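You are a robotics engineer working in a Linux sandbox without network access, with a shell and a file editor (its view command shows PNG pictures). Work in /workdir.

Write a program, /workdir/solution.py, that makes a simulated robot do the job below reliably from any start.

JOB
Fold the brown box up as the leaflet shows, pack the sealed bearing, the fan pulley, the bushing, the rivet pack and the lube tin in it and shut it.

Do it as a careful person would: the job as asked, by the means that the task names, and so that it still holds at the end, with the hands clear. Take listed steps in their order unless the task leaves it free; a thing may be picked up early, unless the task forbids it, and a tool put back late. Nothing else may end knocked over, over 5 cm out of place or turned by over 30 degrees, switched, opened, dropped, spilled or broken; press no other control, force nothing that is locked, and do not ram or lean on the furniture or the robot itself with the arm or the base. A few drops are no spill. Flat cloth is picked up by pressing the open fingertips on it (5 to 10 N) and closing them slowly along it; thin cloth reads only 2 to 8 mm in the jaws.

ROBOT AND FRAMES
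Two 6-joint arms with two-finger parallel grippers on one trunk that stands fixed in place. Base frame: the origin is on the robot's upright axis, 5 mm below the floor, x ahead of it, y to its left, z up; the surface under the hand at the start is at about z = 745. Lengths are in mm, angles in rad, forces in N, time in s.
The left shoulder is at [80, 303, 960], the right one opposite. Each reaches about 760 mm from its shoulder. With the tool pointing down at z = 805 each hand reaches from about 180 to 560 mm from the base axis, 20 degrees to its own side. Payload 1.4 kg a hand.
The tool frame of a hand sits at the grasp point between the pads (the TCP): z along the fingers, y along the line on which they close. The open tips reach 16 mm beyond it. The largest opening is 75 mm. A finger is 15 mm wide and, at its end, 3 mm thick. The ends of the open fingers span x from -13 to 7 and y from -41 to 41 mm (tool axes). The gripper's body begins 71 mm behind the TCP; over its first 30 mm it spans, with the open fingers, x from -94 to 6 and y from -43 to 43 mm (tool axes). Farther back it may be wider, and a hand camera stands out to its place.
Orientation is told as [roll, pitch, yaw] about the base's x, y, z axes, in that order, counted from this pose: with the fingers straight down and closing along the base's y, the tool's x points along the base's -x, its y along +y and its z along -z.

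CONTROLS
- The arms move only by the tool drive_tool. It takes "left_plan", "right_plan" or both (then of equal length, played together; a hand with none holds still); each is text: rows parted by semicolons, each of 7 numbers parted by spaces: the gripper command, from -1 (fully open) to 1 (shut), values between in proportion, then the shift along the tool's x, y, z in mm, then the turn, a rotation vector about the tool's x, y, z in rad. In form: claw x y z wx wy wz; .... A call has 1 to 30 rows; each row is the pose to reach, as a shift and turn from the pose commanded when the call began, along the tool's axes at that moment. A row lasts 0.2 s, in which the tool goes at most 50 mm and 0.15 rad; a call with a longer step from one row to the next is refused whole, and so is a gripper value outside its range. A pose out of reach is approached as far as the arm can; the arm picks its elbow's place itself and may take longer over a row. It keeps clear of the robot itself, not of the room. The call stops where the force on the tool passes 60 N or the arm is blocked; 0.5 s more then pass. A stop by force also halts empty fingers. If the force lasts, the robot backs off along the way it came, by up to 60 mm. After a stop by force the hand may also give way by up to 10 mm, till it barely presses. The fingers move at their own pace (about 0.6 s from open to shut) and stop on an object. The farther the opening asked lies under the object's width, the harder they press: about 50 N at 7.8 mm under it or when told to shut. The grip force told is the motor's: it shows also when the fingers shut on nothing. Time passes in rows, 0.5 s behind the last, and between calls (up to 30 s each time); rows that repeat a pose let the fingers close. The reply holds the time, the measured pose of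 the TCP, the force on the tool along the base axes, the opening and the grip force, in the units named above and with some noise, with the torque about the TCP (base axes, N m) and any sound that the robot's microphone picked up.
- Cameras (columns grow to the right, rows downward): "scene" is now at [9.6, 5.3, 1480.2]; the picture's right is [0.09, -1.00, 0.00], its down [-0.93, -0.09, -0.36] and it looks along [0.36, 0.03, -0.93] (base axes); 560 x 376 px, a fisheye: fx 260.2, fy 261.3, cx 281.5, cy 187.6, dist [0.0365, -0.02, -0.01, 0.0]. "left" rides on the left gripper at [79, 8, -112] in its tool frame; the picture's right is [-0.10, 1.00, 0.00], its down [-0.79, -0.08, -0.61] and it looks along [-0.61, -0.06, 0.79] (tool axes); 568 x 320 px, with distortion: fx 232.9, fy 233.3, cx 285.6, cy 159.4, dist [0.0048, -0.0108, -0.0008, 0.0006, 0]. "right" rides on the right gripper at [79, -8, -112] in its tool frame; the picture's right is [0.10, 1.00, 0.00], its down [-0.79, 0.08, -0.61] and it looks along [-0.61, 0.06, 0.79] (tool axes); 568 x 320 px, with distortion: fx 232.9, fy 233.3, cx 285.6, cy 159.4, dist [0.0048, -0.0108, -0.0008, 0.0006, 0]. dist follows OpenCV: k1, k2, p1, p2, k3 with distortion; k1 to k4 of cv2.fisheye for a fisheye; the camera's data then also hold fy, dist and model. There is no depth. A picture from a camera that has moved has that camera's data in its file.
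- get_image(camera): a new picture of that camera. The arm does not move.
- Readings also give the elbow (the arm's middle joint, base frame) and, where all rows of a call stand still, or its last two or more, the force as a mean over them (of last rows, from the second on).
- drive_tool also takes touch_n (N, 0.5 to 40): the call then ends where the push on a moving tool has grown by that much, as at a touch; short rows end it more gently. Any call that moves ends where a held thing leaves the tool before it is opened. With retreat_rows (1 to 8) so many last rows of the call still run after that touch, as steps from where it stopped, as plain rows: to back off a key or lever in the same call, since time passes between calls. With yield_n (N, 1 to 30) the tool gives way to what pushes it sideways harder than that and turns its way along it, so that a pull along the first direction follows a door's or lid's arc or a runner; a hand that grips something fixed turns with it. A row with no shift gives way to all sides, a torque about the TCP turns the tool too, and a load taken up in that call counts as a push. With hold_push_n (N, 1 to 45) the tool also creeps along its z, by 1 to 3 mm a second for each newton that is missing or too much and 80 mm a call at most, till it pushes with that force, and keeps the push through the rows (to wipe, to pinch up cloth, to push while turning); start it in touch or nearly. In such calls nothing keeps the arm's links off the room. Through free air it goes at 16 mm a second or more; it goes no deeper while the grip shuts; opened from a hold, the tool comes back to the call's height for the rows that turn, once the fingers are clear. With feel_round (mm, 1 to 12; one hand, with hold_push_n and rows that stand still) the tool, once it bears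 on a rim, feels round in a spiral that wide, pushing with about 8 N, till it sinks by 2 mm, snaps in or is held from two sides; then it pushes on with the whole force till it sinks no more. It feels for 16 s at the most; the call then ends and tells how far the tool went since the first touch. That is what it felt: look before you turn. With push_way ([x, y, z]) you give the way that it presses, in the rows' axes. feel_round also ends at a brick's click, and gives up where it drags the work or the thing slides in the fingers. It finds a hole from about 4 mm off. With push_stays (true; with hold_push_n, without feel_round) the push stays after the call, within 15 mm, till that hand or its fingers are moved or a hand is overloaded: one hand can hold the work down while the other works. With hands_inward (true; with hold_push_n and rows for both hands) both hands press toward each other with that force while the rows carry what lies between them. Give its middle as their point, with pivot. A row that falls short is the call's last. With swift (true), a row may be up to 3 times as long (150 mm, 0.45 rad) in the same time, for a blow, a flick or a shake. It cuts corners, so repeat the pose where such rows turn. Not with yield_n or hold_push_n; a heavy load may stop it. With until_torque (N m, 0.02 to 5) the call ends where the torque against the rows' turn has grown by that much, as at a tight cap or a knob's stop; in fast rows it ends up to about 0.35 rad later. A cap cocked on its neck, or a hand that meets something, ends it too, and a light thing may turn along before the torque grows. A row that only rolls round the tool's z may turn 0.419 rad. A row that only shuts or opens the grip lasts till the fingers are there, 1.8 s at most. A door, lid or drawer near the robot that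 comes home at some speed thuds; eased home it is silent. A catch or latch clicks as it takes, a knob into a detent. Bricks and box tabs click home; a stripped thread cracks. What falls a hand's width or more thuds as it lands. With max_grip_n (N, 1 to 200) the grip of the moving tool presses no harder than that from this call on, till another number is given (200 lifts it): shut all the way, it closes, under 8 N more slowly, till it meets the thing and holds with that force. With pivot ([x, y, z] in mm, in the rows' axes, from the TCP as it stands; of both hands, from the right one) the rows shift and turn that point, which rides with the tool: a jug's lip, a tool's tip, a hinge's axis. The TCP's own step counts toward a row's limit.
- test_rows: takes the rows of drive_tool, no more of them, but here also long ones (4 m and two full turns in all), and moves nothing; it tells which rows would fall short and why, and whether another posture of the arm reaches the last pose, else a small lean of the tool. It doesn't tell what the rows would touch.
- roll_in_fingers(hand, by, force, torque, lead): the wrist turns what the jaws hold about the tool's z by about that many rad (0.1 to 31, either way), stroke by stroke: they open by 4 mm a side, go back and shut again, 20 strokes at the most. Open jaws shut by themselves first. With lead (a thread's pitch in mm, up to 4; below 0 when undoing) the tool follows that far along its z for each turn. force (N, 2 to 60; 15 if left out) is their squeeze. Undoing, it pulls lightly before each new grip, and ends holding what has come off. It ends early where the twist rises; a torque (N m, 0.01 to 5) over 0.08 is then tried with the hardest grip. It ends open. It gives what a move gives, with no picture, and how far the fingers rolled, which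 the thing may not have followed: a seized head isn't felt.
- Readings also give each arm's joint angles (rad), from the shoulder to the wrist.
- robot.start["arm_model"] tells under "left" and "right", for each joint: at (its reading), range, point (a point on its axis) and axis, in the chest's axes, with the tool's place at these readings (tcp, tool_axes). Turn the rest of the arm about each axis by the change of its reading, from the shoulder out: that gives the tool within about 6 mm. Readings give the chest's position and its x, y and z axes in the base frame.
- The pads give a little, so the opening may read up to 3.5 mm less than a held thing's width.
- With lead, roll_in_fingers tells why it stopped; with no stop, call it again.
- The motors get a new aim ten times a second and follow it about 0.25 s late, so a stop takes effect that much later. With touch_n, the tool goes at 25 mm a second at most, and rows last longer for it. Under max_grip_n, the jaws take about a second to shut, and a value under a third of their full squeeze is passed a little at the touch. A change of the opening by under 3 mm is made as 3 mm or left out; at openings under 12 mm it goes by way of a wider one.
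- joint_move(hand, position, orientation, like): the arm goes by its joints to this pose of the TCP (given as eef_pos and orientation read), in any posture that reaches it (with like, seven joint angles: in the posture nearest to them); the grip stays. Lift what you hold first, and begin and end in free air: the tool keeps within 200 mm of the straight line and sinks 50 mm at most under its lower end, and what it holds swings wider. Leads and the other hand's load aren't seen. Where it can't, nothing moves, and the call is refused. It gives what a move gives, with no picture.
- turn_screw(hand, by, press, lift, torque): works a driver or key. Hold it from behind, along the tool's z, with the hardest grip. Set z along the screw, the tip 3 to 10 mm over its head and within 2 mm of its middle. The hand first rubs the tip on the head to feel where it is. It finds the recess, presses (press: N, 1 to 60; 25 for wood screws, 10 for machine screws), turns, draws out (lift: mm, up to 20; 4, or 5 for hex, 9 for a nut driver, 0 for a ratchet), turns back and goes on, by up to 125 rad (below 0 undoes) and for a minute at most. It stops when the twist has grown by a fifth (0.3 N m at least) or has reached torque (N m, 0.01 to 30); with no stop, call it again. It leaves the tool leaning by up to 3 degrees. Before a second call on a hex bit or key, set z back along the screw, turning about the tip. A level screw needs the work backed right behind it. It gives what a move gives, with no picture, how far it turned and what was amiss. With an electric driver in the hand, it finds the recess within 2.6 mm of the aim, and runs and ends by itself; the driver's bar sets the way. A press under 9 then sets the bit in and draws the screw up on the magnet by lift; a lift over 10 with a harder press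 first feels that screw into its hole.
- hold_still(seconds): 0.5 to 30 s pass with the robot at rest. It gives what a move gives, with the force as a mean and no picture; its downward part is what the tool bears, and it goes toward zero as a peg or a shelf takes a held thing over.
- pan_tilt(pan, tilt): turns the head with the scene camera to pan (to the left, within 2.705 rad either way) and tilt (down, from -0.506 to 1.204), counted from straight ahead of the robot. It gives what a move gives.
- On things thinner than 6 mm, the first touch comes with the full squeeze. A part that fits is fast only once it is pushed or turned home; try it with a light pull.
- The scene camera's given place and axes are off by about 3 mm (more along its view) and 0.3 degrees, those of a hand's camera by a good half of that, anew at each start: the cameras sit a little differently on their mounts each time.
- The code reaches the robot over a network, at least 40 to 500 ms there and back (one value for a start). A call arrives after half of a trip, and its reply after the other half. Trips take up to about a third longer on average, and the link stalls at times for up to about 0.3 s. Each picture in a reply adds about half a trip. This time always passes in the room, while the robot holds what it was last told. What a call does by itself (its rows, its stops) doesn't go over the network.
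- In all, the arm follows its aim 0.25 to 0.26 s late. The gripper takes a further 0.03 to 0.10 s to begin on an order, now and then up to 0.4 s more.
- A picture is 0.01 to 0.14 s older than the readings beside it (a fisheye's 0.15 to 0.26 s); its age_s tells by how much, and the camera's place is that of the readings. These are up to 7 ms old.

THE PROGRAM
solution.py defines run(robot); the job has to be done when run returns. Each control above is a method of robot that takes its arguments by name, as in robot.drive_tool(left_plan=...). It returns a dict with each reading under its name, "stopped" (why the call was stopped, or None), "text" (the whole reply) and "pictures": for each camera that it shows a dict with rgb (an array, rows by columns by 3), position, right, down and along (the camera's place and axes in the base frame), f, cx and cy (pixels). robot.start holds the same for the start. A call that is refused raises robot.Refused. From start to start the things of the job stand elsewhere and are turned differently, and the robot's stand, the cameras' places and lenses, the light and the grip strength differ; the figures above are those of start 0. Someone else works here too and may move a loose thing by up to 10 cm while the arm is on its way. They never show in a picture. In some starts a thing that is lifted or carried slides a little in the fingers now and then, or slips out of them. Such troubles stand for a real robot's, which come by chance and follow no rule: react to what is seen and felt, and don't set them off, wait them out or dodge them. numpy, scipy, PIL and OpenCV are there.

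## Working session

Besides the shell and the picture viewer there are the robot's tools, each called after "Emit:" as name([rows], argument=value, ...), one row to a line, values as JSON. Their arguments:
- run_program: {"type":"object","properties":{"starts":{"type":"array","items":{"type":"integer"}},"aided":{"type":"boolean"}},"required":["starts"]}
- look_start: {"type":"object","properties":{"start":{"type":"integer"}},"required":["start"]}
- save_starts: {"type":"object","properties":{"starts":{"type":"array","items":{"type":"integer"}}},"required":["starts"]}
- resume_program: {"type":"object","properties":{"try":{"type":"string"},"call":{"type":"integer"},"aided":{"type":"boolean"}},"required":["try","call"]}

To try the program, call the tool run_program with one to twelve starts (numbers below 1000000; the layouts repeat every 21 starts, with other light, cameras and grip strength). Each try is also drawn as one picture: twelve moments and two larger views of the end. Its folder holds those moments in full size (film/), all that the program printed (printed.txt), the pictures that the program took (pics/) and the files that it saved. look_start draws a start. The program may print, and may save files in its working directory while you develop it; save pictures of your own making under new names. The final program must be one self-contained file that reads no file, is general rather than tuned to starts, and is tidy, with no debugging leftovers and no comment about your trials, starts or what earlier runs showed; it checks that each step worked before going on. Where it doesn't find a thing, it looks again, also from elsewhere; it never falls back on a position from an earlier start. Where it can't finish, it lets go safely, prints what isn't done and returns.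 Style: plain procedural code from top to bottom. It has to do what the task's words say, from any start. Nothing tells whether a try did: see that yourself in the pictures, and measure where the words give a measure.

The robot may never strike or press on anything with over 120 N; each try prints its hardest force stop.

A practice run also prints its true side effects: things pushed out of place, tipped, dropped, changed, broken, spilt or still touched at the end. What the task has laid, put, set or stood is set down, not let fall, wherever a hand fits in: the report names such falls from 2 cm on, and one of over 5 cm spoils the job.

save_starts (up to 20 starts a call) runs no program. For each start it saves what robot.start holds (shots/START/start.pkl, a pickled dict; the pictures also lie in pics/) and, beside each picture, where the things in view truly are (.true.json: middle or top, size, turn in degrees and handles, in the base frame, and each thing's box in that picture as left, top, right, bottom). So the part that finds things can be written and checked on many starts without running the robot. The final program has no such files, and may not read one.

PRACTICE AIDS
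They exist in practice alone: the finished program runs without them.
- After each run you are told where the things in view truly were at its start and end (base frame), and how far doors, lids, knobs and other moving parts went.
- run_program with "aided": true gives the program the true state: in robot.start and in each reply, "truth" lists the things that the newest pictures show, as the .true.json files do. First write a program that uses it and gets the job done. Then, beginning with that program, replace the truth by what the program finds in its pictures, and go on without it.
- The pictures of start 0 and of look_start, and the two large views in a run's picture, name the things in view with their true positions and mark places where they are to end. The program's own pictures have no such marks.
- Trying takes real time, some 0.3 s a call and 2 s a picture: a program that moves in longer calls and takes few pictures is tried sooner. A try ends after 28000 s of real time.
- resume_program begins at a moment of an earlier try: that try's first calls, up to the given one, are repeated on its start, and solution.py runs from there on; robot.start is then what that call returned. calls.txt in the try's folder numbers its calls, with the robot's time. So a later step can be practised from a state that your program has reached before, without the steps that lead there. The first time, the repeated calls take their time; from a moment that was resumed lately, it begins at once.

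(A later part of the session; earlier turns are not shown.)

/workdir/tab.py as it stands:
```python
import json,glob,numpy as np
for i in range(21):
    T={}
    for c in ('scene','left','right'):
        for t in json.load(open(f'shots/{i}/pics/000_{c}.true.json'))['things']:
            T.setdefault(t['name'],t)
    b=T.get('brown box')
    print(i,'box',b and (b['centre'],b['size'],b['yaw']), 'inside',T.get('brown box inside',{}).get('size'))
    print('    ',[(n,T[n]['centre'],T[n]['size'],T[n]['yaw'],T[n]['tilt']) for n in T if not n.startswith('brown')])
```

Emit:
run_program(starts=[18], aided=true)

```text
start 18: the program ran to its end; ended at 201 s after 62 calls; force stops 0; side effects: spares box is still touched; picture: runs/011_start18/film.png
truly, at the start (base frame, mm): brown box middle [380.0, -100.0, 742.0], turned 5.0 degrees; sealed bearing middle [631.0, -260.0, 748.0], turned 115.0 degrees; brown box inside top [380.0, -98.0, 743.0], turned 5.0 degrees; fan pulley middle [410.0, -363.0, 751.0], turned 34.0 degrees; bushing middle [295.0, -346.0, 749.0], turned -121.0 degrees; rivet pack middle [462.0, 314.0, 750.0], turned -128.0 degrees; lube tin middle [443.0, 445.0, 750.0], turned -180.0 degrees; brown box wall top middle [393.0, -243.0, 742.0], turned to -0.0 degrees (shut 90.0, open 0.0); brown box inner wall middle [395.0, -270.0, 742.0], turned to 0.0 degrees (shut 90.0, open 0.0); brown box lid middle [361.0, 125.0, 742.0], turned to 0.0 degrees (shut 90.0, open 0.0); brown box front wall middle [390.0, -216.0, 742.0], turned to -0.0 degrees (shut 90.0, open 0.0); brown box back wall middle [371.0, 15.0, 742.0], turned to -0.0 degrees (shut 90.0, open 0.0); brown box left lid wing middle [246.0, 119.0, 742.0], turned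 to 0.0 degrees (shut 90.0, open 0.0); brown box left front ear middle [265.0, -228.0, 742.0], turned to -0.0 degrees (shut 90.0, open 0.0); brown box left back ear middle [246.0, 4.0, 742.0], turned to 0.0 degrees (shut 90.0, open 0.0); brown box lid flap middle [352.0, 231.0, 742.0], turned to 0.0 degrees (shut 90.0, open 0.0)
truly, at the end (base frame, mm): brown box middle [475.0, -85.0, 742.0], turned 11.0 degrees; sealed bearing middle [633.0, -260.0, 748.0], turned 114.0 degrees; brown box inside top [475.0, -84.0, 743.0], turned 11.0 degrees; fan pulley middle [410.0, -363.0, 751.0], turned 34.0 degrees; bushing middle [295.0, -346.0, 749.0], turned -121.0 degrees; rivet pack middle [462.0, 314.0, 750.0], turned -128.0 degrees; brown box left side middle [353.0, -109.0, 751.0], turned to 21.1 degrees (shut 90.0, open 0.0); brown box back wall middle [453.0, 28.0, 742.0], turned to 0.0 degrees (shut 90.0, open 0.0); brown box right back ear middle [577.0, 51.0, 742.0], turned to 0.0 degrees (shut 90.0, open 0.0); brown box right side middle [599.0, -62.0, 742.0], turned to 0.0 degrees (shut 90.0, open 0.0); brown box left back ear middle [332.0, 5.0, 750.0], turned to 0.0 degrees (shut 90.0, open 0.0); brown box left front ear middle [375.0, -224.0, 750.0], turned to 0.0 degrees (shut 90.0, open 0.0); brown box lid middle [433.0, 137.0, 742.0], turned to -0.0 degrees (shut 90.0, open 0.0); brown box front wall middle [497.0, -199.0, 742.0], turned to 0.0 degrees (shut 90.0, open 0.0); brown box right lid wing middle [546.0, 162.0, 742.0], turned to 0.0 degrees (shut 90.0, open 0.0); brown box wall top middle [502.0, -226.0, 742.0], turned to 0.0 degrees (shut 90.0, open 0.0)
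truly, parts that move: brown box wall top turns from 90 (shut) to 0 (open) degrees: -0 at the start, -0 to -0 on the way, 0 at the end; brown box inner wall turns from 90 (shut) to 0 (open) degrees: 0 at the start, 0 to 0 on the way, 0 at the end; brown box lid turns from 90 (shut) to 0 (open) degrees: 0 at the start, 0 to 0 on the way, -0 at the end; brown box front wall turns from 90 (shut) to 0 (open) degrees: -0 at the start, -0 to -0 on the way, 0 at the end; brown box back wall turns from 90 (shut) to 0 (open) degrees: -0 at the start, -0 to -0 on the way, 0 at the end; brown box left lid wing turns from 90 (shut) to 0 (open) degrees: 0 at the start, 0 to 0 on the way, 0 at the end; brown box left front ear turns from 90 (shut) to 0 (open) degrees: -0 at the start, -0 to -0 on the way, 0 at the end; brown box left back ear turns from 90 (shut) to 0 (open) degrees: 0 at the start, 0 to 0 on the way, 0 at the end
 box=(448.0, -95.0, 742.0, 6.0, 0)
roll 29.0 tip [-107.7   -9.2   14.3] F [-0.6 -0.2 12.2] box=(440.0, -97.0, 742.0, 5.0, 0)
(444.0, -96.0, 742.0, 5.0, 0)
free tip [-79.5 -30.9  69.2] F [-0.4  0.2 -1.8] box=(444.0, -96.0, 742.0, 5.0, 0)
VARIANT 0 15 8
down tip [-151.8   -9.2   -1. ] F [-0.7  0.8 15.1] box=(445.0, -97.0, 742.0, 5.0, 0)
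close 68.8 tip [-147.5   -9.8   -1.4] F [-1.6  0.3 16.8] box=(444.0, -97.0, 742.0, 5.0, 0)
roll 55.6 tip [-128.1   -8.8   12.4] F [-0.8 -0.1 14.5] box=(451.0, -95.0, 742.0, 4.0, 0)
roll 28.9 tip [-108.6   -7.6   14. ] F [-1.2 -1.3 12.5] box=(442.0, -95.0, 742.0, 3.0, 0)
(458.0, -92.0, 742.0, 5.0, 0)
free tip [-86.8 -16.2  71.3] F [-3.9 -2.1  0.2] box=(458.0, -92.0, 742.0, 5.0, 0)
VARIANT 20 25 16
down tip [-155.1   -9.4   -2.3] F [-1.4 -1.  24. ] box=(458.0, -92.0, 742.0, 5.0, 0)
close 69.2 tip [-151.2   -9.3   -2.5] F [-0.2 -0.8 23.9] box=(456.0, -92.0, 742.0, 5.0, 0)
roll 67.6 tip [-143.6   -9.9   16.2] F [-2.8  1.2 24.5] Ls=22.5 box=(458.0, -92.0, 742.0, 5.0, 0)
roll 63.2 tip [-133.1  -10.6   31.5] F [-1.9 -0.5 25. ] Ls=46.0 box=(458.0, -92.0, 742.0, 5.0, 0)
(459.0, -92.0, 742.0, 5.0, 0)
free tip [-85.4 -27.4  77.1] F [-0.7  0.2 -1.5] Ls=19.3 box=(459.0, -92.0, 742.0, 5.0, 0)
Ls=19.3 box=(459.0, -92.0, 742.0, 5.0, 0)
Ls=19.3 box=(459.0, -92.0, 742.0, 5.0, 0)
(459.0, -93.0, 742.0, 5.0, 0)
under tip [-170.8  -19.2   -3.2] F [-26.3  -8.1  39.6] Ls=19.3 box=(458.0, -93.0, 742.0, 5.0, 0)
push 60 tip [-144.2  -17.2   15.6] F [-4.4  1.2 -3.2] Ls=30.5 box=(461.0, -93.0, 742.0, 5.0, 0)
  back tip [-144.5  -14.3    0.4] F [-7.7 -3.5 15.7] Ls=15.4 box=(461.0, -93.0, 742.0, 5.0, 0)
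push 90 tip [-129.8  -20.7   17.6] F [-7.3 -1.4  1.6] Ls=40.3 box=(469.0, -89.0, 742.0, 8.0, 0)
  back tip [-136.2  -11.6   14.6] F [ 0.3 -0.9  1.9] Ls=23.9 box=(469.0, -89.0, 742.0, 8.0, 0)
push 110 tip [-127.4  -27.1   13.4] F [-10.4  -3.4   3. ] Ls=27.4 box=(477.0, -84.0, 742.0, 11.0, 0)
  back tip [-119.4   -7.2   33.8] F [1.3 0.2 0.8] Ls=21.1 Rfe=0.2 box=(476.0, -85.0, 742.0, 11.0, 0)
push 125 tip [-57.  -10.4  50.4] F [-1.6 -1.3  0.2] Ls=21.1 box=(476.0, -85.0, 742.0, 11.0, 0)
  back tip [-110.2   -6.8   40.3] F [ 2.8  0.1 -0.7] Ls=21.1 Rfe=0.2 box=(476.0, -85.0, 742.0, 11.0, 0)
push 140 tip [-60.2 -12.7  35.9] F [-3.2 -1.2  0.6] Ls=21.1 box=(476.0, -85.0, 742.0, 11.0, 0)
  back tip [-100.4   -5.5   42.8] F [ 2.1  0.3 -2.7] Ls=21.1 box=(475.0, -85.0, 742.0, 11.0, 0)
Ls=21.1 box=(475.0, -85.0, 742.0, 11.0, 0)
Ls=21.1 box=(475.0, -85.0, 742.0, 11.0, 0)
```

Emit:
save_starts(starts=[100,101,102,103,104,105,106,107,5008,77009])

```text
shots/100: start.pkl, pics/000_scene.true.json, pics/000_right.true.json, pics/000_left.true.json
shots/101: start.pkl, pics/000_scene.true.json, pics/000_right.true.json, pics/000_left.true.json
shots/102: start.pkl, pics/000_scene.true.json, pics/000_right.true.json, pics/000_left.true.json
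shots/103: start.pkl, pics/000_scene.true.json, pics/000_right.true.json, pics/000_left.true.json
shots/104: start.pkl, pics/000_scene.true.json, pics/000_right.true.json, pics/000_left.true.json
shots/105: start.pkl, pics/000_scene.true.json, pics/000_right.true.json, pics/000_left.true.json
shots/106: start.pkl, pics/000_scene.true.json, pics/000_right.true.json, pics/000_left.true.json
shots/107: start.pkl, pics/000_scene.true.json, pics/000_right.true.json, pics/000_left.true.json
shots/5008: start.pkl, pics/000_scene.true.json, pics/000_right.true.json, pics/000_left.true.json
shots/77009: start.pkl, pics/000_scene.true.json, pics/000_right.true.json, pics/000_left.true.json
```

```bash
cd /workdir; sed 's/range(21)/[100,101,102,103,104,105,106,107,5008,77009]/; s/print(i,/print(i,i%21,/' tab.py | python3 - | cut -c1-150 | awk 'NR%2==1 || NR<5'
```

```text
100 16 box ([512.0, 13.0, 734.0], [203.0, 183.0, 3.0], 27.0) inside [176.0, 146.0]
     [('sealed bearing', [700.0, -257.0, 741.0], [50.0, 47.0, 16.0], -170.0, 0), ('fan pulley', [507.0, -357.0, 745.0], [60.0, 57.0, 24.0], -145.0, 0)
101 17 box ([438.0, -299.0, 742.0], [203.0, 183.0, 3.0], 16.0) inside [176.0, 146.0]
     [('sealed bearing', [358.0, -518.0, 748.0], [48.0, 46.0, 16.0], 142.0, 0), ('fan pulley', [461.0, -628.0, 751.0], [58.0, 55.0, 22.0], -119.0, 0),
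102 18 box ([380.0, -100.0, 742.0], [203.0, 183.0, 3.0], 5.0) inside [176.0, 146.0]
103 19 box ([439.0, -212.0, 748.0], [203.0, 183.0, 3.0], -27.0) inside [176.0, 146.0]
104 20 box ([446.0, -77.0, 733.0], [203.0, 183.0, 3.0], -16.0) inside [176.0, 146.0]
105 0 box ([442.0, -243.0, 746.0], [203.0, 183.0, 3.0], 20.0) inside [176.0, 146.0]
106 1 box ([468.0, -57.0, 733.0], [203.0, 183.0, 3.0], 175.0) inside [176.0, 146.0]
107 2 box ([445.0, 58.0, 748.0], [203.0, 183.0, 3.0], 33.0) inside [176.0, 146.0]
5008 10 box ([435.0, -360.0, 749.0], [203.0, 183.0, 3.0], -17.0) inside [176.0, 146.0]
77009 2 box ([445.0, 58.0, 748.0], [203.0, 183.0, 3.0], 33.0) inside [176.0, 146.0]
```

```bash
cd /workdir && ls -la . src
```

```text
.:
total 92
drwxr-xr-x  9 agent agent 4096 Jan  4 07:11 .
drwxr-xr-x 22 root  root  4096 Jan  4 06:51 ..
drwxr-xr-x  2 agent agent 4096 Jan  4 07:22 __pycache__
-rw-r--r--  1 agent agent 2004 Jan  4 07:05 cal0.py
-rw-r--r--  1 agent agent 4040 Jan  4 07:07 cal1.py
-rw-r--r--  1 agent agent  774 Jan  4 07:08 dev.py
-rw-r--r--  1 agent agent 4062 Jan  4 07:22 exp.py
-rw-r--r--  1 agent agent 4509 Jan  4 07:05 flat0.py
-rw-r--r--  1 agent agent 1427 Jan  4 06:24 geo.py
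-rw-r--r--  1 agent agent 1453 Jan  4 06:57 kin.py
-rw-r--r--  1 agent agent  855 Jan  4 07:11 mont.py
-rw-r--r--  1 agent agent  795 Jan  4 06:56 parts.py
drwxr-xr-x  2 agent agent 4096 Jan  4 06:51 pics
-rw-r--r--  1 agent agent  642 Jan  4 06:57 rec.py
drwxr-xr-x 10 agent agent 4096 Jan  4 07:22 runs
drwxr-xr-x 33 agent agent 4096 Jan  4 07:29 shots
-rw-r--r--  1 agent agent  105 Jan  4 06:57 solution.py
drwxr-xr-x  2 agent agent 4096 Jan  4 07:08 src
drwxr-xr-x  3 agent agent 4096 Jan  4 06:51 start0
-rw-r--r--  1 agent agent  467 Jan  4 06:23 tab.py
drwxr-xr-x  2 agent agent 4096 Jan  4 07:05 v

src:
total 24
drwxr-xr-x 2 agent agent  4096 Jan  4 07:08 .
drwxr-xr-x 9 agent agent  4096 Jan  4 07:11 ..
-rw-r--r-- 1 agent agent  1014 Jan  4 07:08 a_base.py
-rw-r--r-- 1 agent agent 10846 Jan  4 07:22 b_arm.py
```

```bash
cd /workdir && cat src/a_base.py src/b_arm.py
```

```text
"""Fold the spares box, pack the five parts into it and shut it.

Lengths are in mm, forces in N. The box frame has its origin in the middle of the floor panel,
y toward the lid and z up.
"""
from types import SimpleNamespace

import cv2
import numpy as np
from scipy.spatial.transform import Rotation

EX, EY, EZ = np.eye(3)
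TOOL_DOWN = np.diag([-1.0, 1.0, -1.0])
DEG = np.pi / 180

world = SimpleNamespace()


class Failed(Exception):
    """A step could not be completed."""


# ---------------------------------------------------------------- geometry

def vec(*values):
    return np.array(values, float)


def unit(v):
    return v / np.maximum(np.linalg.norm(v, axis=-1, keepdims=True), 1e-9)


def cross(a, b):
    return a[..., [1, 2, 0]] * b[..., [2, 0, 1]] - a[..., [2, 0, 1]] * b[..., [1, 2, 0]]


def rot(vector):
    return cv2.Rodrigues(np.asarray(vector, float))[0]


def rotvec(R):
    return Rotation.from_matrix(R).as_rotvec()


def wrap(angle):
    return (angle + np.pi) % (2 * np.pi) - np.pi


# ---------------------------------------------------------------- arm model

JOINTS = [0, 1, 3, 4, 5, 6]
LINK_MASS = vec(0.1, 1.4, 1.0, 0.45, 0.35, 0.9)
STIFFNESS = vec(80, 80, 80, 10, 10, 10)                 # N m per rad of command lead
FRICTION = vec(7, 5, 9, 19, 19, 12) * 1e-3              # lead that sets an unloaded joint moving
LOAD_FRICTION = vec(0, 2.4, 2.2, 2, 10, 0) * 1e-3       # more lead per N m of load
LASH_TORQUE = vec(0.3, 0.3, 0.3, 0.1, 0.1, 0.1)
NO_FORCE = np.zeros(6)                                  # a force, and the tool point it acts at

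# An arm's calibration: joint zeros, flex, backlash, shoulder shift and tilt, camera mount.
ZERO, FLEX, LASH, SHIFT, TILT, MOUNT = (slice(0, 6), slice(6, 12), slice(12, 18), slice(18, 21),
                                        slice(21, 23), slice(23, 29))
CAL_MEAN = np.r_[np.zeros(6), -1e-3 * vec(1, 1, 1, 5, 5, 5), np.full(6, -1e-3), np.zeros(11)]
CAL_SPREAD = np.r_[vec(20, 20, 20, 45, 45, 45) * 1e-3, vec(0.5, 0.5, 0.6, 3, 3, 3) * 1e-3,
                   np.full(6, 1e-3), 12, 10, 8, 0.015, 0.015, 1.6, 1.6, 2.0, np.full(3, 0.003)]


def make_arm(start, hand, first_index):
    model = start["arm_model"][hand]
    chest = np.array(start["chest position"])
    arm = SimpleNamespace(
        hand=hand, side=1 if hand == "left" else -1,
        cal=slice(first_index, first_index + len(CAL_MEAN)),
        q0=np.array(model["at"])[JOINTS], limits=np.array(model["range"])[JOINTS],
        points=np.array(model["point"])[JOINTS] + chest, axes=unit(np.array(model["axis"])[JOINTS]),
        p0=np.array(model["tcp"]) + chest,
        R0=Rotation.from_matrix(np.array(model["tool_axes"]).T).as_matrix(),
        extra=np.zeros((2, 6)), gap=75.0, force=NO_FORCE, way=np.zeros(6))
    read_arm(arm, start)
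    arm.command = arm.q.copy()
    return arm


def chain(arm, q):
    """Nominal tool pose, joint points and joint axes."""
    R, t = np.eye(3), np.zeros(3)
    points, axes = np.empty((6, 3)), np.empty((6, 3))
    for j in range(6):
        points[j], axes[j] = R @ arm.points[j] + t, R @ arm.axes[j]
        R = R @ rot(arm.axes[j] * (q[j] - arm.q0[j]))
        t = points[j] - R @ arm.points[j]
    return R @ arm.p0 + t, R @ arm.R0, points, axes


def solve_joints(arm, p, R, q, limits, rounds=40):
    """Nominal inverse kinematics; returns the joints and what is left of the error."""
    for _ in range(rounds):
        p1, R1, points, axes = chain(arm, q)
        error = np.r_[p - p1, 150 * cv2.Rodrigues(R @ R1.T)[0].ravel()]
        if np.abs(error).max() < 0.02:
            break
        jac = np.vstack([cross(axes, p1 - points).T, 150 * axes.T])
        step = np.linalg.solve(jac.T @ jac + 25 * np.eye(6), jac.T @ error)
        q = np.clip(q + step * min(1, 0.4 / np.abs(step).max()), limits[:, 0], limits[:, 1])
    return q, np.linalg.norm(error)


def joint_loads(arm, q, force=NO_FORCE):
    """Motor torques that bear the arm's weight, and those that exert a force at the fingertips."""
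    p, R, points, axes = chain(arm, q)
    centres = np.array([points[1], (points[1] + points[2]) / 2, (points[2] + points[3]) / 2,
                        points[4], points[5], points[5] + R @ vec(12, 0, 45)])
    outer_mass = np.cumsum(LINK_MASS[::-1])[::-1]
    lever = np.cumsum((centres * LINK_MASS[:, None])[::-1], 0)[::-1] - points * outer_mass[:, None]
    weight = 9.81e-3 * cross(axes, lever)[:, 2]
    return weight, 1e-3 * cross(axes, p + R @ force[3:] - points) @ force[:3]


def joint_error(cal, torque):
    """True minus read joint angles."""
    return cal[ZERO] + cal[FLEX] * torque + cal[LASH] * np.tanh(torque / LASH_TORQUE)


def calibrated_pose(arm, cal, q, torque):
    p, R = chain(arm, q + joint_error(cal, torque))[:2]
    tilt = rot(np.r_[cal[TILT], 0])
    return tilt @ (p - arm.points[0]) + arm.points[0] + cal[SHIFT], tilt @ R


def motor_torque(arm):
    return joint_loads(arm, arm.q)[0] + STIFFNESS * (arm.command - arm.q)


def tool_pose(arm):
    """Where the tool truly is."""
    return calibrated_pose(arm, world.x[arm.cal], arm.q, motor_torque(arm))


def true_joints_for(arm, p, R, guess, margin=0.0):
    cal = world.x[arm.cal]
    back = rot(-np.r_[cal[TILT], 0])
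    limits = arm.limits + cal[ZERO][:, None] + [margin + 0.04, -margin - 0.04]
    return solve_joints(arm, back @ (p - cal[SHIFT] - arm.points[0]) + arm.points[0], back @ R,
                        guess, limits)


def read_arm(arm, reply):
    arm.read_p = np.array(reply[arm.hand + "_eef_pos"])
    arm.read_R = Rotation.from_euler("xyz", reply[arm.hand + "_orientation"]).as_matrix() @ TOOL_DOWN
    arm.q = solve_joints(arm, arm.read_p, arm.read_R,
                         np.array(reply[arm.hand + "_joint angles"])[JOINTS],
                         arm.limits + [-0.2, 0.2], 2)[0]
    arm.read_gap = reply[arm.hand + "_finger_gap"]
    arm.read_force = np.array(reply[arm.hand + "_contact_force"])


# ---------------------------------------------------------------- motion

def call(name, **arguments):
    reply = getattr(world.robot, name)(**arguments)
    if "left_eef_pos" in reply:
        for arm in world.arms:
            read_arm(arm, reply)
    return reply


def friction_lead(arm, weight, way):
    """How far the command has to run ahead for each joint to move the given way."""
    learnt = np.where(way > 0, arm.extra[0], arm.extra[1])
    return way * (FRICTION + LOAD_FRICTION * np.abs(weight)) + np.abs(way) * learnt \
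        + (1 - np.abs(way)) * arm.extra.mean(0)


def plan_commands(arm, path):
    """Joint commands, friction and sag allowed for, for a path of (position, axes, gap, force)."""
    cal = world.x[arm.cal]
    at = arm.q + joint_error(cal, motor_torque(arm))
    q, way, commands = at, arm.way.copy(), []
    run = np.zeros(6)
    for p, R, gap, force in path:
        q, miss = true_joints_for(arm, p, R, q)
        if miss > 12:
            raise Failed("a pose is out of the %s arm's reach" % arm.hand)
        weight, push = joint_loads(arm, q, force)
        moving = np.abs(q - at) > 0.0015
        run = np.where(moving, np.where(np.sign(q - at) == way, run, 0) + np.abs(q - at), run)
        way = np.where(moving, np.sign(q - at), way)
        at = np.where(moving, q, at)
        lead = friction_lead(arm, weight + push, way) + push / STIFFNESS
        read = q - joint_error(cal, weight + STIFFNESS * lead)
        commands.append(np.r_[np.clip(read + lead, *(arm.limits + [0.004, -0.004]).T), gap])
    return SimpleNamespace(commands=np.array(commands), way=way, run=run, read=read)


def send_rows(arms, commands, **options):
    """Play joint commands (rows by arms by 7) in one call; False if the robot cut it short."""
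    plans = {}
    for k, arm in enumerate(arms):
        p0, R0 = chain(arm, arm.command)[:2]
        rows = []
        for command in commands[:, k]:
            p, R = chain(arm, command[:6])[:2]
            rows.append(" ".join("%.5f" % v for v in
                                 (1 - command[6] / 37.5, *(R0.T @ (p - p0)), *rotvec(R0.T @ R))))
        plans[arm.hand + "_plan"] = ";".join(rows)
    reply = call("drive_tool", **plans, **options)
    complete = not reply["stopped"] and not any("out of reach" in key for key in reply)
    for k, arm in enumerate(arms):
        arm.command, arm.gap = commands[-1, k, :6], commands[-1, k, 6]
    if not complete:
        print("CUT", reply["stopped"], [reply[key] for key in reply if "out of reach" in key])  # DEV
        for arm in arms:
            arm.command = arm.q.copy()
    world.last = reply
    return complete


def play(paths, hold=1, free=False, **options):
    """Follow one path per arm, a point every 0.2 s. Free moves also teach the joint friction."""
    arms = [arm for arm, _ in paths]
    count = max(len(path) for _, path in paths)
    plans = [plan_commands(arm, path + path[-1:] * (count - len(path))) for arm, path in paths]
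    previous = np.array([np.r_[arm.command, arm.gap] for arm in arms])
    rows = []
    for row in np.stack([plan.commands for plan in plans], 1):
        size = 0
        for k, arm in enumerate(arms):
            (p0, R0), (p1, R1) = chain(arm, previous[k, :6])[:2], chain(arm, row[k, :6])[:2]
            size = max(size, np.linalg.norm(p1 - p0) / 45, np.linalg.norm(rotvec(R0.T @ R1)) / 0.135,
                       np.abs(row[k, :6] - previous[k, :6]).max() / 0.2)
        parts = int(size) + 1
        rows += [previous + (row - previous) * (i + 1) / parts for i in range(parts)]
        previous = row
    rows = np.array(rows + rows[-1:] * hold)
    for part in np.array_split(rows, (len(rows) + 29) // 30):
        if not send_rows(arms, part, **options):
            return False
    for (arm, path), plan in zip(paths, plans):
        arm.way, arm.force = plan.way, path[-1][3]
        if free:
            change = 0.5 * np.clip(plan.read - arm.q, -0.03, 0.03) * (plan.run > 0.02)
            arm.extra += [change * (plan.way > 0), change * (plan.way < 0)]
    return True


def line(start, end, gap, force=NO_FORCE, step=30.0):
    """Path points from one pose (left out) to another."""
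    (p0, R0), (p1, R1) = start[:2], end[:2]
    turn = rotvec(R1 @ R0.T)
    count = int(max(np.linalg.norm(p1 - p0) / step, np.linalg.norm(turn) / min(0.12, step / 80))) + 1
    return [(p0 + (p1 - p0) * t, rot(turn * t) @ R0, gap, force)
            for t in np.arange(1, count + 1) / count]


def through(arm, poses, gap=None, force=NO_FORCE, step=30.0):
    path = [tool_pose(arm)]
    for pose in poses:
        path += line(path[-1], pose, arm.gap if gap is None else gap, force, step)
    return path[1:]


def move(arm, *poses, gap=None, step=30.0, within=None):
    """Go through free air by way of the poses; with `within`, correct the last one to that error."""
    play([(arm, through(arm, poses, gap, step=step))], hold=2, free=True)
    for _ in range(3 if within else 0):
        if np.linalg.norm(tool_pose(arm)[0] - poses[-1][0]) < within:
            break
        p, R = poses[-1]
        play([(arm, through(arm, [(p + 8 * EZ, R), (p, R)], step=8))], hold=2, free=True)


def swing(arm, p, R, gap=None):
    """Go to a pose along a straight line in joint space, which keeps the wrist inside its range."""
    cal = world.x[arm.cal]
    q0 = arm.q + cal[ZERO]
    q1, miss = true_joints_for(arm, p, R, first_guess(arm, p))
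    if miss > 12:
        raise Failed("a pose is out of the %s arm's reach" % arm.hand)
    count = int(np.abs(q1 - q0).max() / 0.1) + 1
    play([(arm, [(*calibrated_pose(arm, cal, q0 + (q1 - q0) * t - cal[ZERO], np.zeros(6)),
                  arm.gap if gap is None else gap, NO_FORCE)
                 for t in np.arange(1, count + 1) / count])], hold=2, free=True)


def first_guess(arm, p):
    reach = p - arm.points[0]
    return vec(arm.axes[0, 2] * np.arctan2(reach[1], reach[0]), 0.6, 1.5, 0.9, 1.57, 0)
```

```bash
cd /workdir && cat exp.py dev.py rec.py mont.py geo.py
```

```text
from dev import *
def setup18(rb):
    world.robot=rb; world.arms=[make_arm(rb.start,'left',0),make_arm(rb.start,'right',29)]
    world.x=np.r_[np.r_[1.7,-17,5.3,49.3,9.2,-21.8, -1,-1.4,-.3,-8.9,-9,-5, -1.4,0,0,0,0,-1.5]*1e-3,11.8,-.4,-6.7,-4.3e-3,-11.6e-3,np.zeros(6),
                  np.r_[19.8,-3.8,6.8,28.9,42.7,-48.4, -1,-1,-2.2,-3.8,-5.8,-3,-2.4,0,0,-.5,-.5,0]*1e-3,11.3,5,-2,-4e-3,-20.5e-3,np.zeros(6)]
    for a in world.arms:
        p=vec(250,a.side*450,970); call('joint_move',hand=a.hand,position=list(p),orientation=[0,0,0])
        a.command=solve_joints(a,p,TOOL_DOWN,a.q,a.limits)[0]
    call('pan_tilt',pan=-.1,tilt=1.05); call('get_image',camera='scene')
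C=vec(380,-100,742); RB=rot([0,0,5*DEG])
B=lambda *p:C+RB@vec(*p)
def show(a,tag=''):
    p,R=tool_pose(a); q=a.q; _,R_,P,A=chain(a,q)
    tq=cross(A,a.read_p-P)@a.read_force*1e-3+A@np.array(world.last[a.hand+'_wrist_torque'])
    print(tag,'tip',RB.T@(p+16*R[:,2]-C),'F',a.read_force,trs(world.last))

tip=lambda p,R:(p-16*R[:,2],R)
ori=lambda yaw,pitch,roll=0:rot([0,0,yaw*DEG])@rot([roll*DEG,0,0])@rot([0,-pitch*DEG,0])@TOOL_DOWN
def upd():
    global C,RB
    b=tr(call('get_image',camera='scene'))['box']; C=vec(*b[:3]); RB=rot([0,0,b[3]*DEG]); print(b)

at=lambda p,R,t:(p-R@t,R)
def show(a,tag='',t=vec(7,0,16)):
    p,R=tool_pose(a); print(tag,'tip',RB.T@(p+R@t-C),'F',a.read_force,trs(world.last))


TIP=vec(7,0,16)
def run(rb):
    setup18(rb); L,Rr=world.arms
    RL=ori(-70,35)
    swing(L,*tip(B(0,40,100),RL),gap=75)
    move(L,tip(B(0,40,12),RL),step=15)
    play([(L,through(L,[tip(B(0,40,5),RL)],step=3))])
    play([(L,through(L,[tip(B(0,40,5),RL)],force=np.r_[-6*EZ,TIP],step=3))])
    play([(L,through(L,[tip(B(50,40,5),RL)],force=np.r_[-6*EZ+2*EX,TIP],step=5))])
    move(L,tip(B(50,40,50),RL),tip(B(50,200,150),RL),step=15); upd()
    y=-10; x=-78; first=True
    for pitch,press,grip,end,rate in ((20,15,8,32,4),(0,15,8,32,4),(20,25,16,32,4),(0,25,16,32,4),(0,35,25,32,4)):
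        print('VARIANT',pitch,press,grip)
        R=RB@ori(90,pitch,-2.0)
        s=1 if (R[:,1]@RB[:,0])<0 else -1
        T=lambda g:vec(7 if pitch else 1,s*g/2,16)
        if first: swing(Rr,*at(B(x,y,100),R,T(-75)),gap=75); first=False
        move(Rr,at(B(x,y,40),R,T(-75)),at(B(x,y,8),R,T(-75)),step=12)
        P=at(B(x,y,1.5),R,T(-75))
        play([(Rr,through(Rr,[P],step=3)+[(*P,75,np.r_[-press*f*EZ,T(-50)]) for f in (.2,.5,1)])],hold=1); show(Rr,'down',T(75))
        send_rows([Rr],np.array([[np.r_[Rr.command,0]]]*1),max_grip_n=grip); g=Rr.read_gap; show(Rr,f'close {g}',T(g))
        p,R=tool_pose(Rr); piv=p+R@T(-g)
        for a,b in ((0,16),(16,end)):
            play([(Rr,[(*at(piv,rot(RB[:,1]*ph*DEG)@R,T(-g)),0,np.r_[-press*EZ,T(-g)]) for ph in np.arange(a+rate,b+1,rate)])],hold=0); show(Rr,f'roll {Rr.read_gap}',T(Rr.read_gap))
        call('get_image',camera='right')
        p,R=tool_pose(Rr); g=Rr.read_gap
        play([(Rr,[(p,R,0,np.r_[-5*EZ,T(-g)]),(p+2*EZ,R,75,NO_FORCE),(p+10*EZ,R,75,NO_FORCE)])]); move(Rr,(p-50*R[:,2]+20*EZ,R),step=10); upd(); show(Rr,'free')
        if tr(world.last).get('Ls',0)>8: break
    else: return
    for t in (5,20): print(trs(call('hold_still',seconds=t)))
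    R=RB@ori(90,20,-30); T=vec(7,0,16)
    move(Rr,at(B(-165,y,70),R,T),gap=0)
    RL=ori(-70,45)
    move(L,tip(B(30,50,80),RL),tip(B(30,50,12),RL),step=15)
    play([(L,through(L,[tip(B(30,50,5),RL)],step=3))])
    play([(L,through(L,[tool_pose(L)],force=np.r_[-20*EZ,TIP],step=3))]); upd()
    move(Rr,at(B(-165,y,2),R,T),step=10)
    def arc(th,r=38):
        a=th*DEG; return at(B(-101.5-r*np.cos(a)-4.5*np.sin(a),y,max(2,r*np.sin(a)-4.5*np.cos(a))),R,T)
    move(Rr,arc(10),step=4); show(Rr,'under'); last=10
    for th in (60,90,110,125,140):
        move(Rr,*[arc(a) for a in range(last,th+1,5)],step=4); show(Rr,f'push {th}')
        last=max(th-50,10); move(Rr,*[arc(a) for a in range(th,last-1,-5)],step=4); show(Rr,'  back')
    for t in (5,20): print(trs(call('hold_still',seconds=t)))
    call('get_image',camera='right');call('get_image',camera='left')
import glob,os
D=os.path.dirname(os.path.abspath(__file__))
for f in sorted(glob.glob(D+'/src/*.py')): exec(compile(open(f).read(),f,'exec'))
np.set_printoptions(suppress=True,precision=1,linewidth=200)
SH={'left side':'Ls','right side':'Rs','left front ear':'Lfe','right front ear':'Rfe','left back ear':'Lbe','right back ear':'Rbe','front wall':'F','wall top':'T','inner wall':'I','back wall':'B','lid':'Lid','lid flap':'Fl','left lid wing':'Lw','right lid wing':'Rw'}
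def tr(r):
    o={}
    for t in r.get('truth',[]):
        if 'now' in t and t['name'][10:] in SH: o[SH[t['name'][10:]]]=t['now']
        if t['name']=='brown box': o['box']=(*t['centre'],t['yaw'],t['tilt'])
    return o
def trs(r): return ' '.join(f'{k}={v}' for k,v in sorted(tr(r).items()) if v!=0)
import pickle,time
class Rec:
    def __init__(s,robot):
        s.r=robot; s.start=robot.start; s.Refused=robot.Refused; s.f=open('log.pkl','wb'); s.note={}; s.n=0
        pickle.dump(('start',{},robot.start,{}),s.f)
    def __getattr__(s,name):
        fn=getattr(s.r,name)
        def g(**k):
            t=time.time(); r=fn(**k); s.n+=1
            pickle.dump((name,k,r,dict(s.note,wall=time.time()-t,n=s.n)),s.f); s.f.flush(); s.note={}
            return r
        return g
def load(d):
    L=[]
    with open(d+'/log.pkl','rb') as f:
        while True:
            try: L.append(pickle.load(f))
            except EOFError: return L
import sys,cv2,glob,numpy as np
d=sys.argv[1]
if not d.startswith('runs'): d=sorted(glob.glob(f'runs/{d}*'))[-1]
sel=sys.argv[2:]; fs=sorted(glob.glob(d+'/pics/*.png'),key=lambda f:int(f.split('/')[-1].split('_')[0]))
if sel and ':' in sel[0]:
    a=[int(v) if v else None for v in sel[0].split(':')]
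    fs=[f for f in fs if len(sel)<2 or sel[1] in f.split('/')[-1]][slice(*a)]
elif sel: fs=[f for f in fs if str(int(f.split('/')[-1].split('_')[0])) in sel]
ims=[]
for f in fs:
    im=cv2.imread(f)
    im=cv2.resize(im[70:250,120:440],(568,320),interpolation=cv2.INTER_CUBIC) if 'scene' in f else im[::-1,::-1].copy()
    cv2.putText(im,f.split('/')[-1][:-4],(4,16),0,.5,(0,255,255),1); ims.append(im)
n=3 if len(ims)>4 else 2
while len(ims)%n: ims.append(ims[0]*0)
cv2.imwrite('v/a.png',np.vstack([np.hstack(ims[i:i+n]) for i in range(0,len(ims),n)]))
import numpy as np, cv2
from scipy.spatial.transform import Rotation as Rot
R0=np.diag([-1.,1.,-1.])
def rmat(o): return Rot.from_euler('xyz',o).as_matrix()@R0
def rpy(R): return Rot.from_matrix(R@R0).as_euler('xyz')
def project(cam,P):
    P=np.asarray(P,float); d=P-np.asarray(cam['position'])
    x=d@np.asarray(cam['right']); y=d@np.asarray(cam['down']); z=d@np.asarray(cam['along'])
    k=cam['dist']
    if cam['model']=='fisheye':
        r=np.hypot(x,y); t=np.arctan2(r,z); t2=t*t
        s=t*(1+k[0]*t2+k[1]*t2**2+k[2]*t2**3+k[3]*t2**4)/np.maximum(r,1e-9)
        u,v=x*s,y*s
    else:
        a,b=x/z,y/z; r2=a*a+b*b; s=1+k[0]*r2+k[1]*r2**2+k[4]*r2**3
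        u=a*s+2*k[2]*a*b+k[3]*(r2+2*a*a); v=b*s+k[2]*(r2+2*b*b)+2*k[3]*a*b
    return np.stack([cam['cx']+cam['f']*u,cam['cy']+cam['fy']*v],-1)
def ray(cam,uv):
    uv=np.asarray(uv,float); K=np.array([[cam['f'],0,cam['cx']],[0,cam['fy'],cam['cy']],[0,0,1]])
    p=uv.reshape(-1,1,2)
    if cam['model']=='fisheye': n=cv2.fisheye.undistortPoints(p,K,np.asarray(cam['dist'],float))
    else: n=cv2.undistortPoints(p,K,np.asarray(cam['dist'],float))
    n=n.reshape(-1,2)
    d=n[:,:1]*np.asarray(cam['right'])+n[:,1:]*np.asarray(cam['down'])+np.asarray(cam['along'])
    return (d/np.linalg.norm(d,axis=1,keepdims=True)).reshape(uv.shape[:-1]+(3,))
def onplane(cam,uv,z):
    d=ray(cam,uv); p=np.asarray(cam['position'])
    return p+d*((z-p[2])/d[...,2])[...,None]
```

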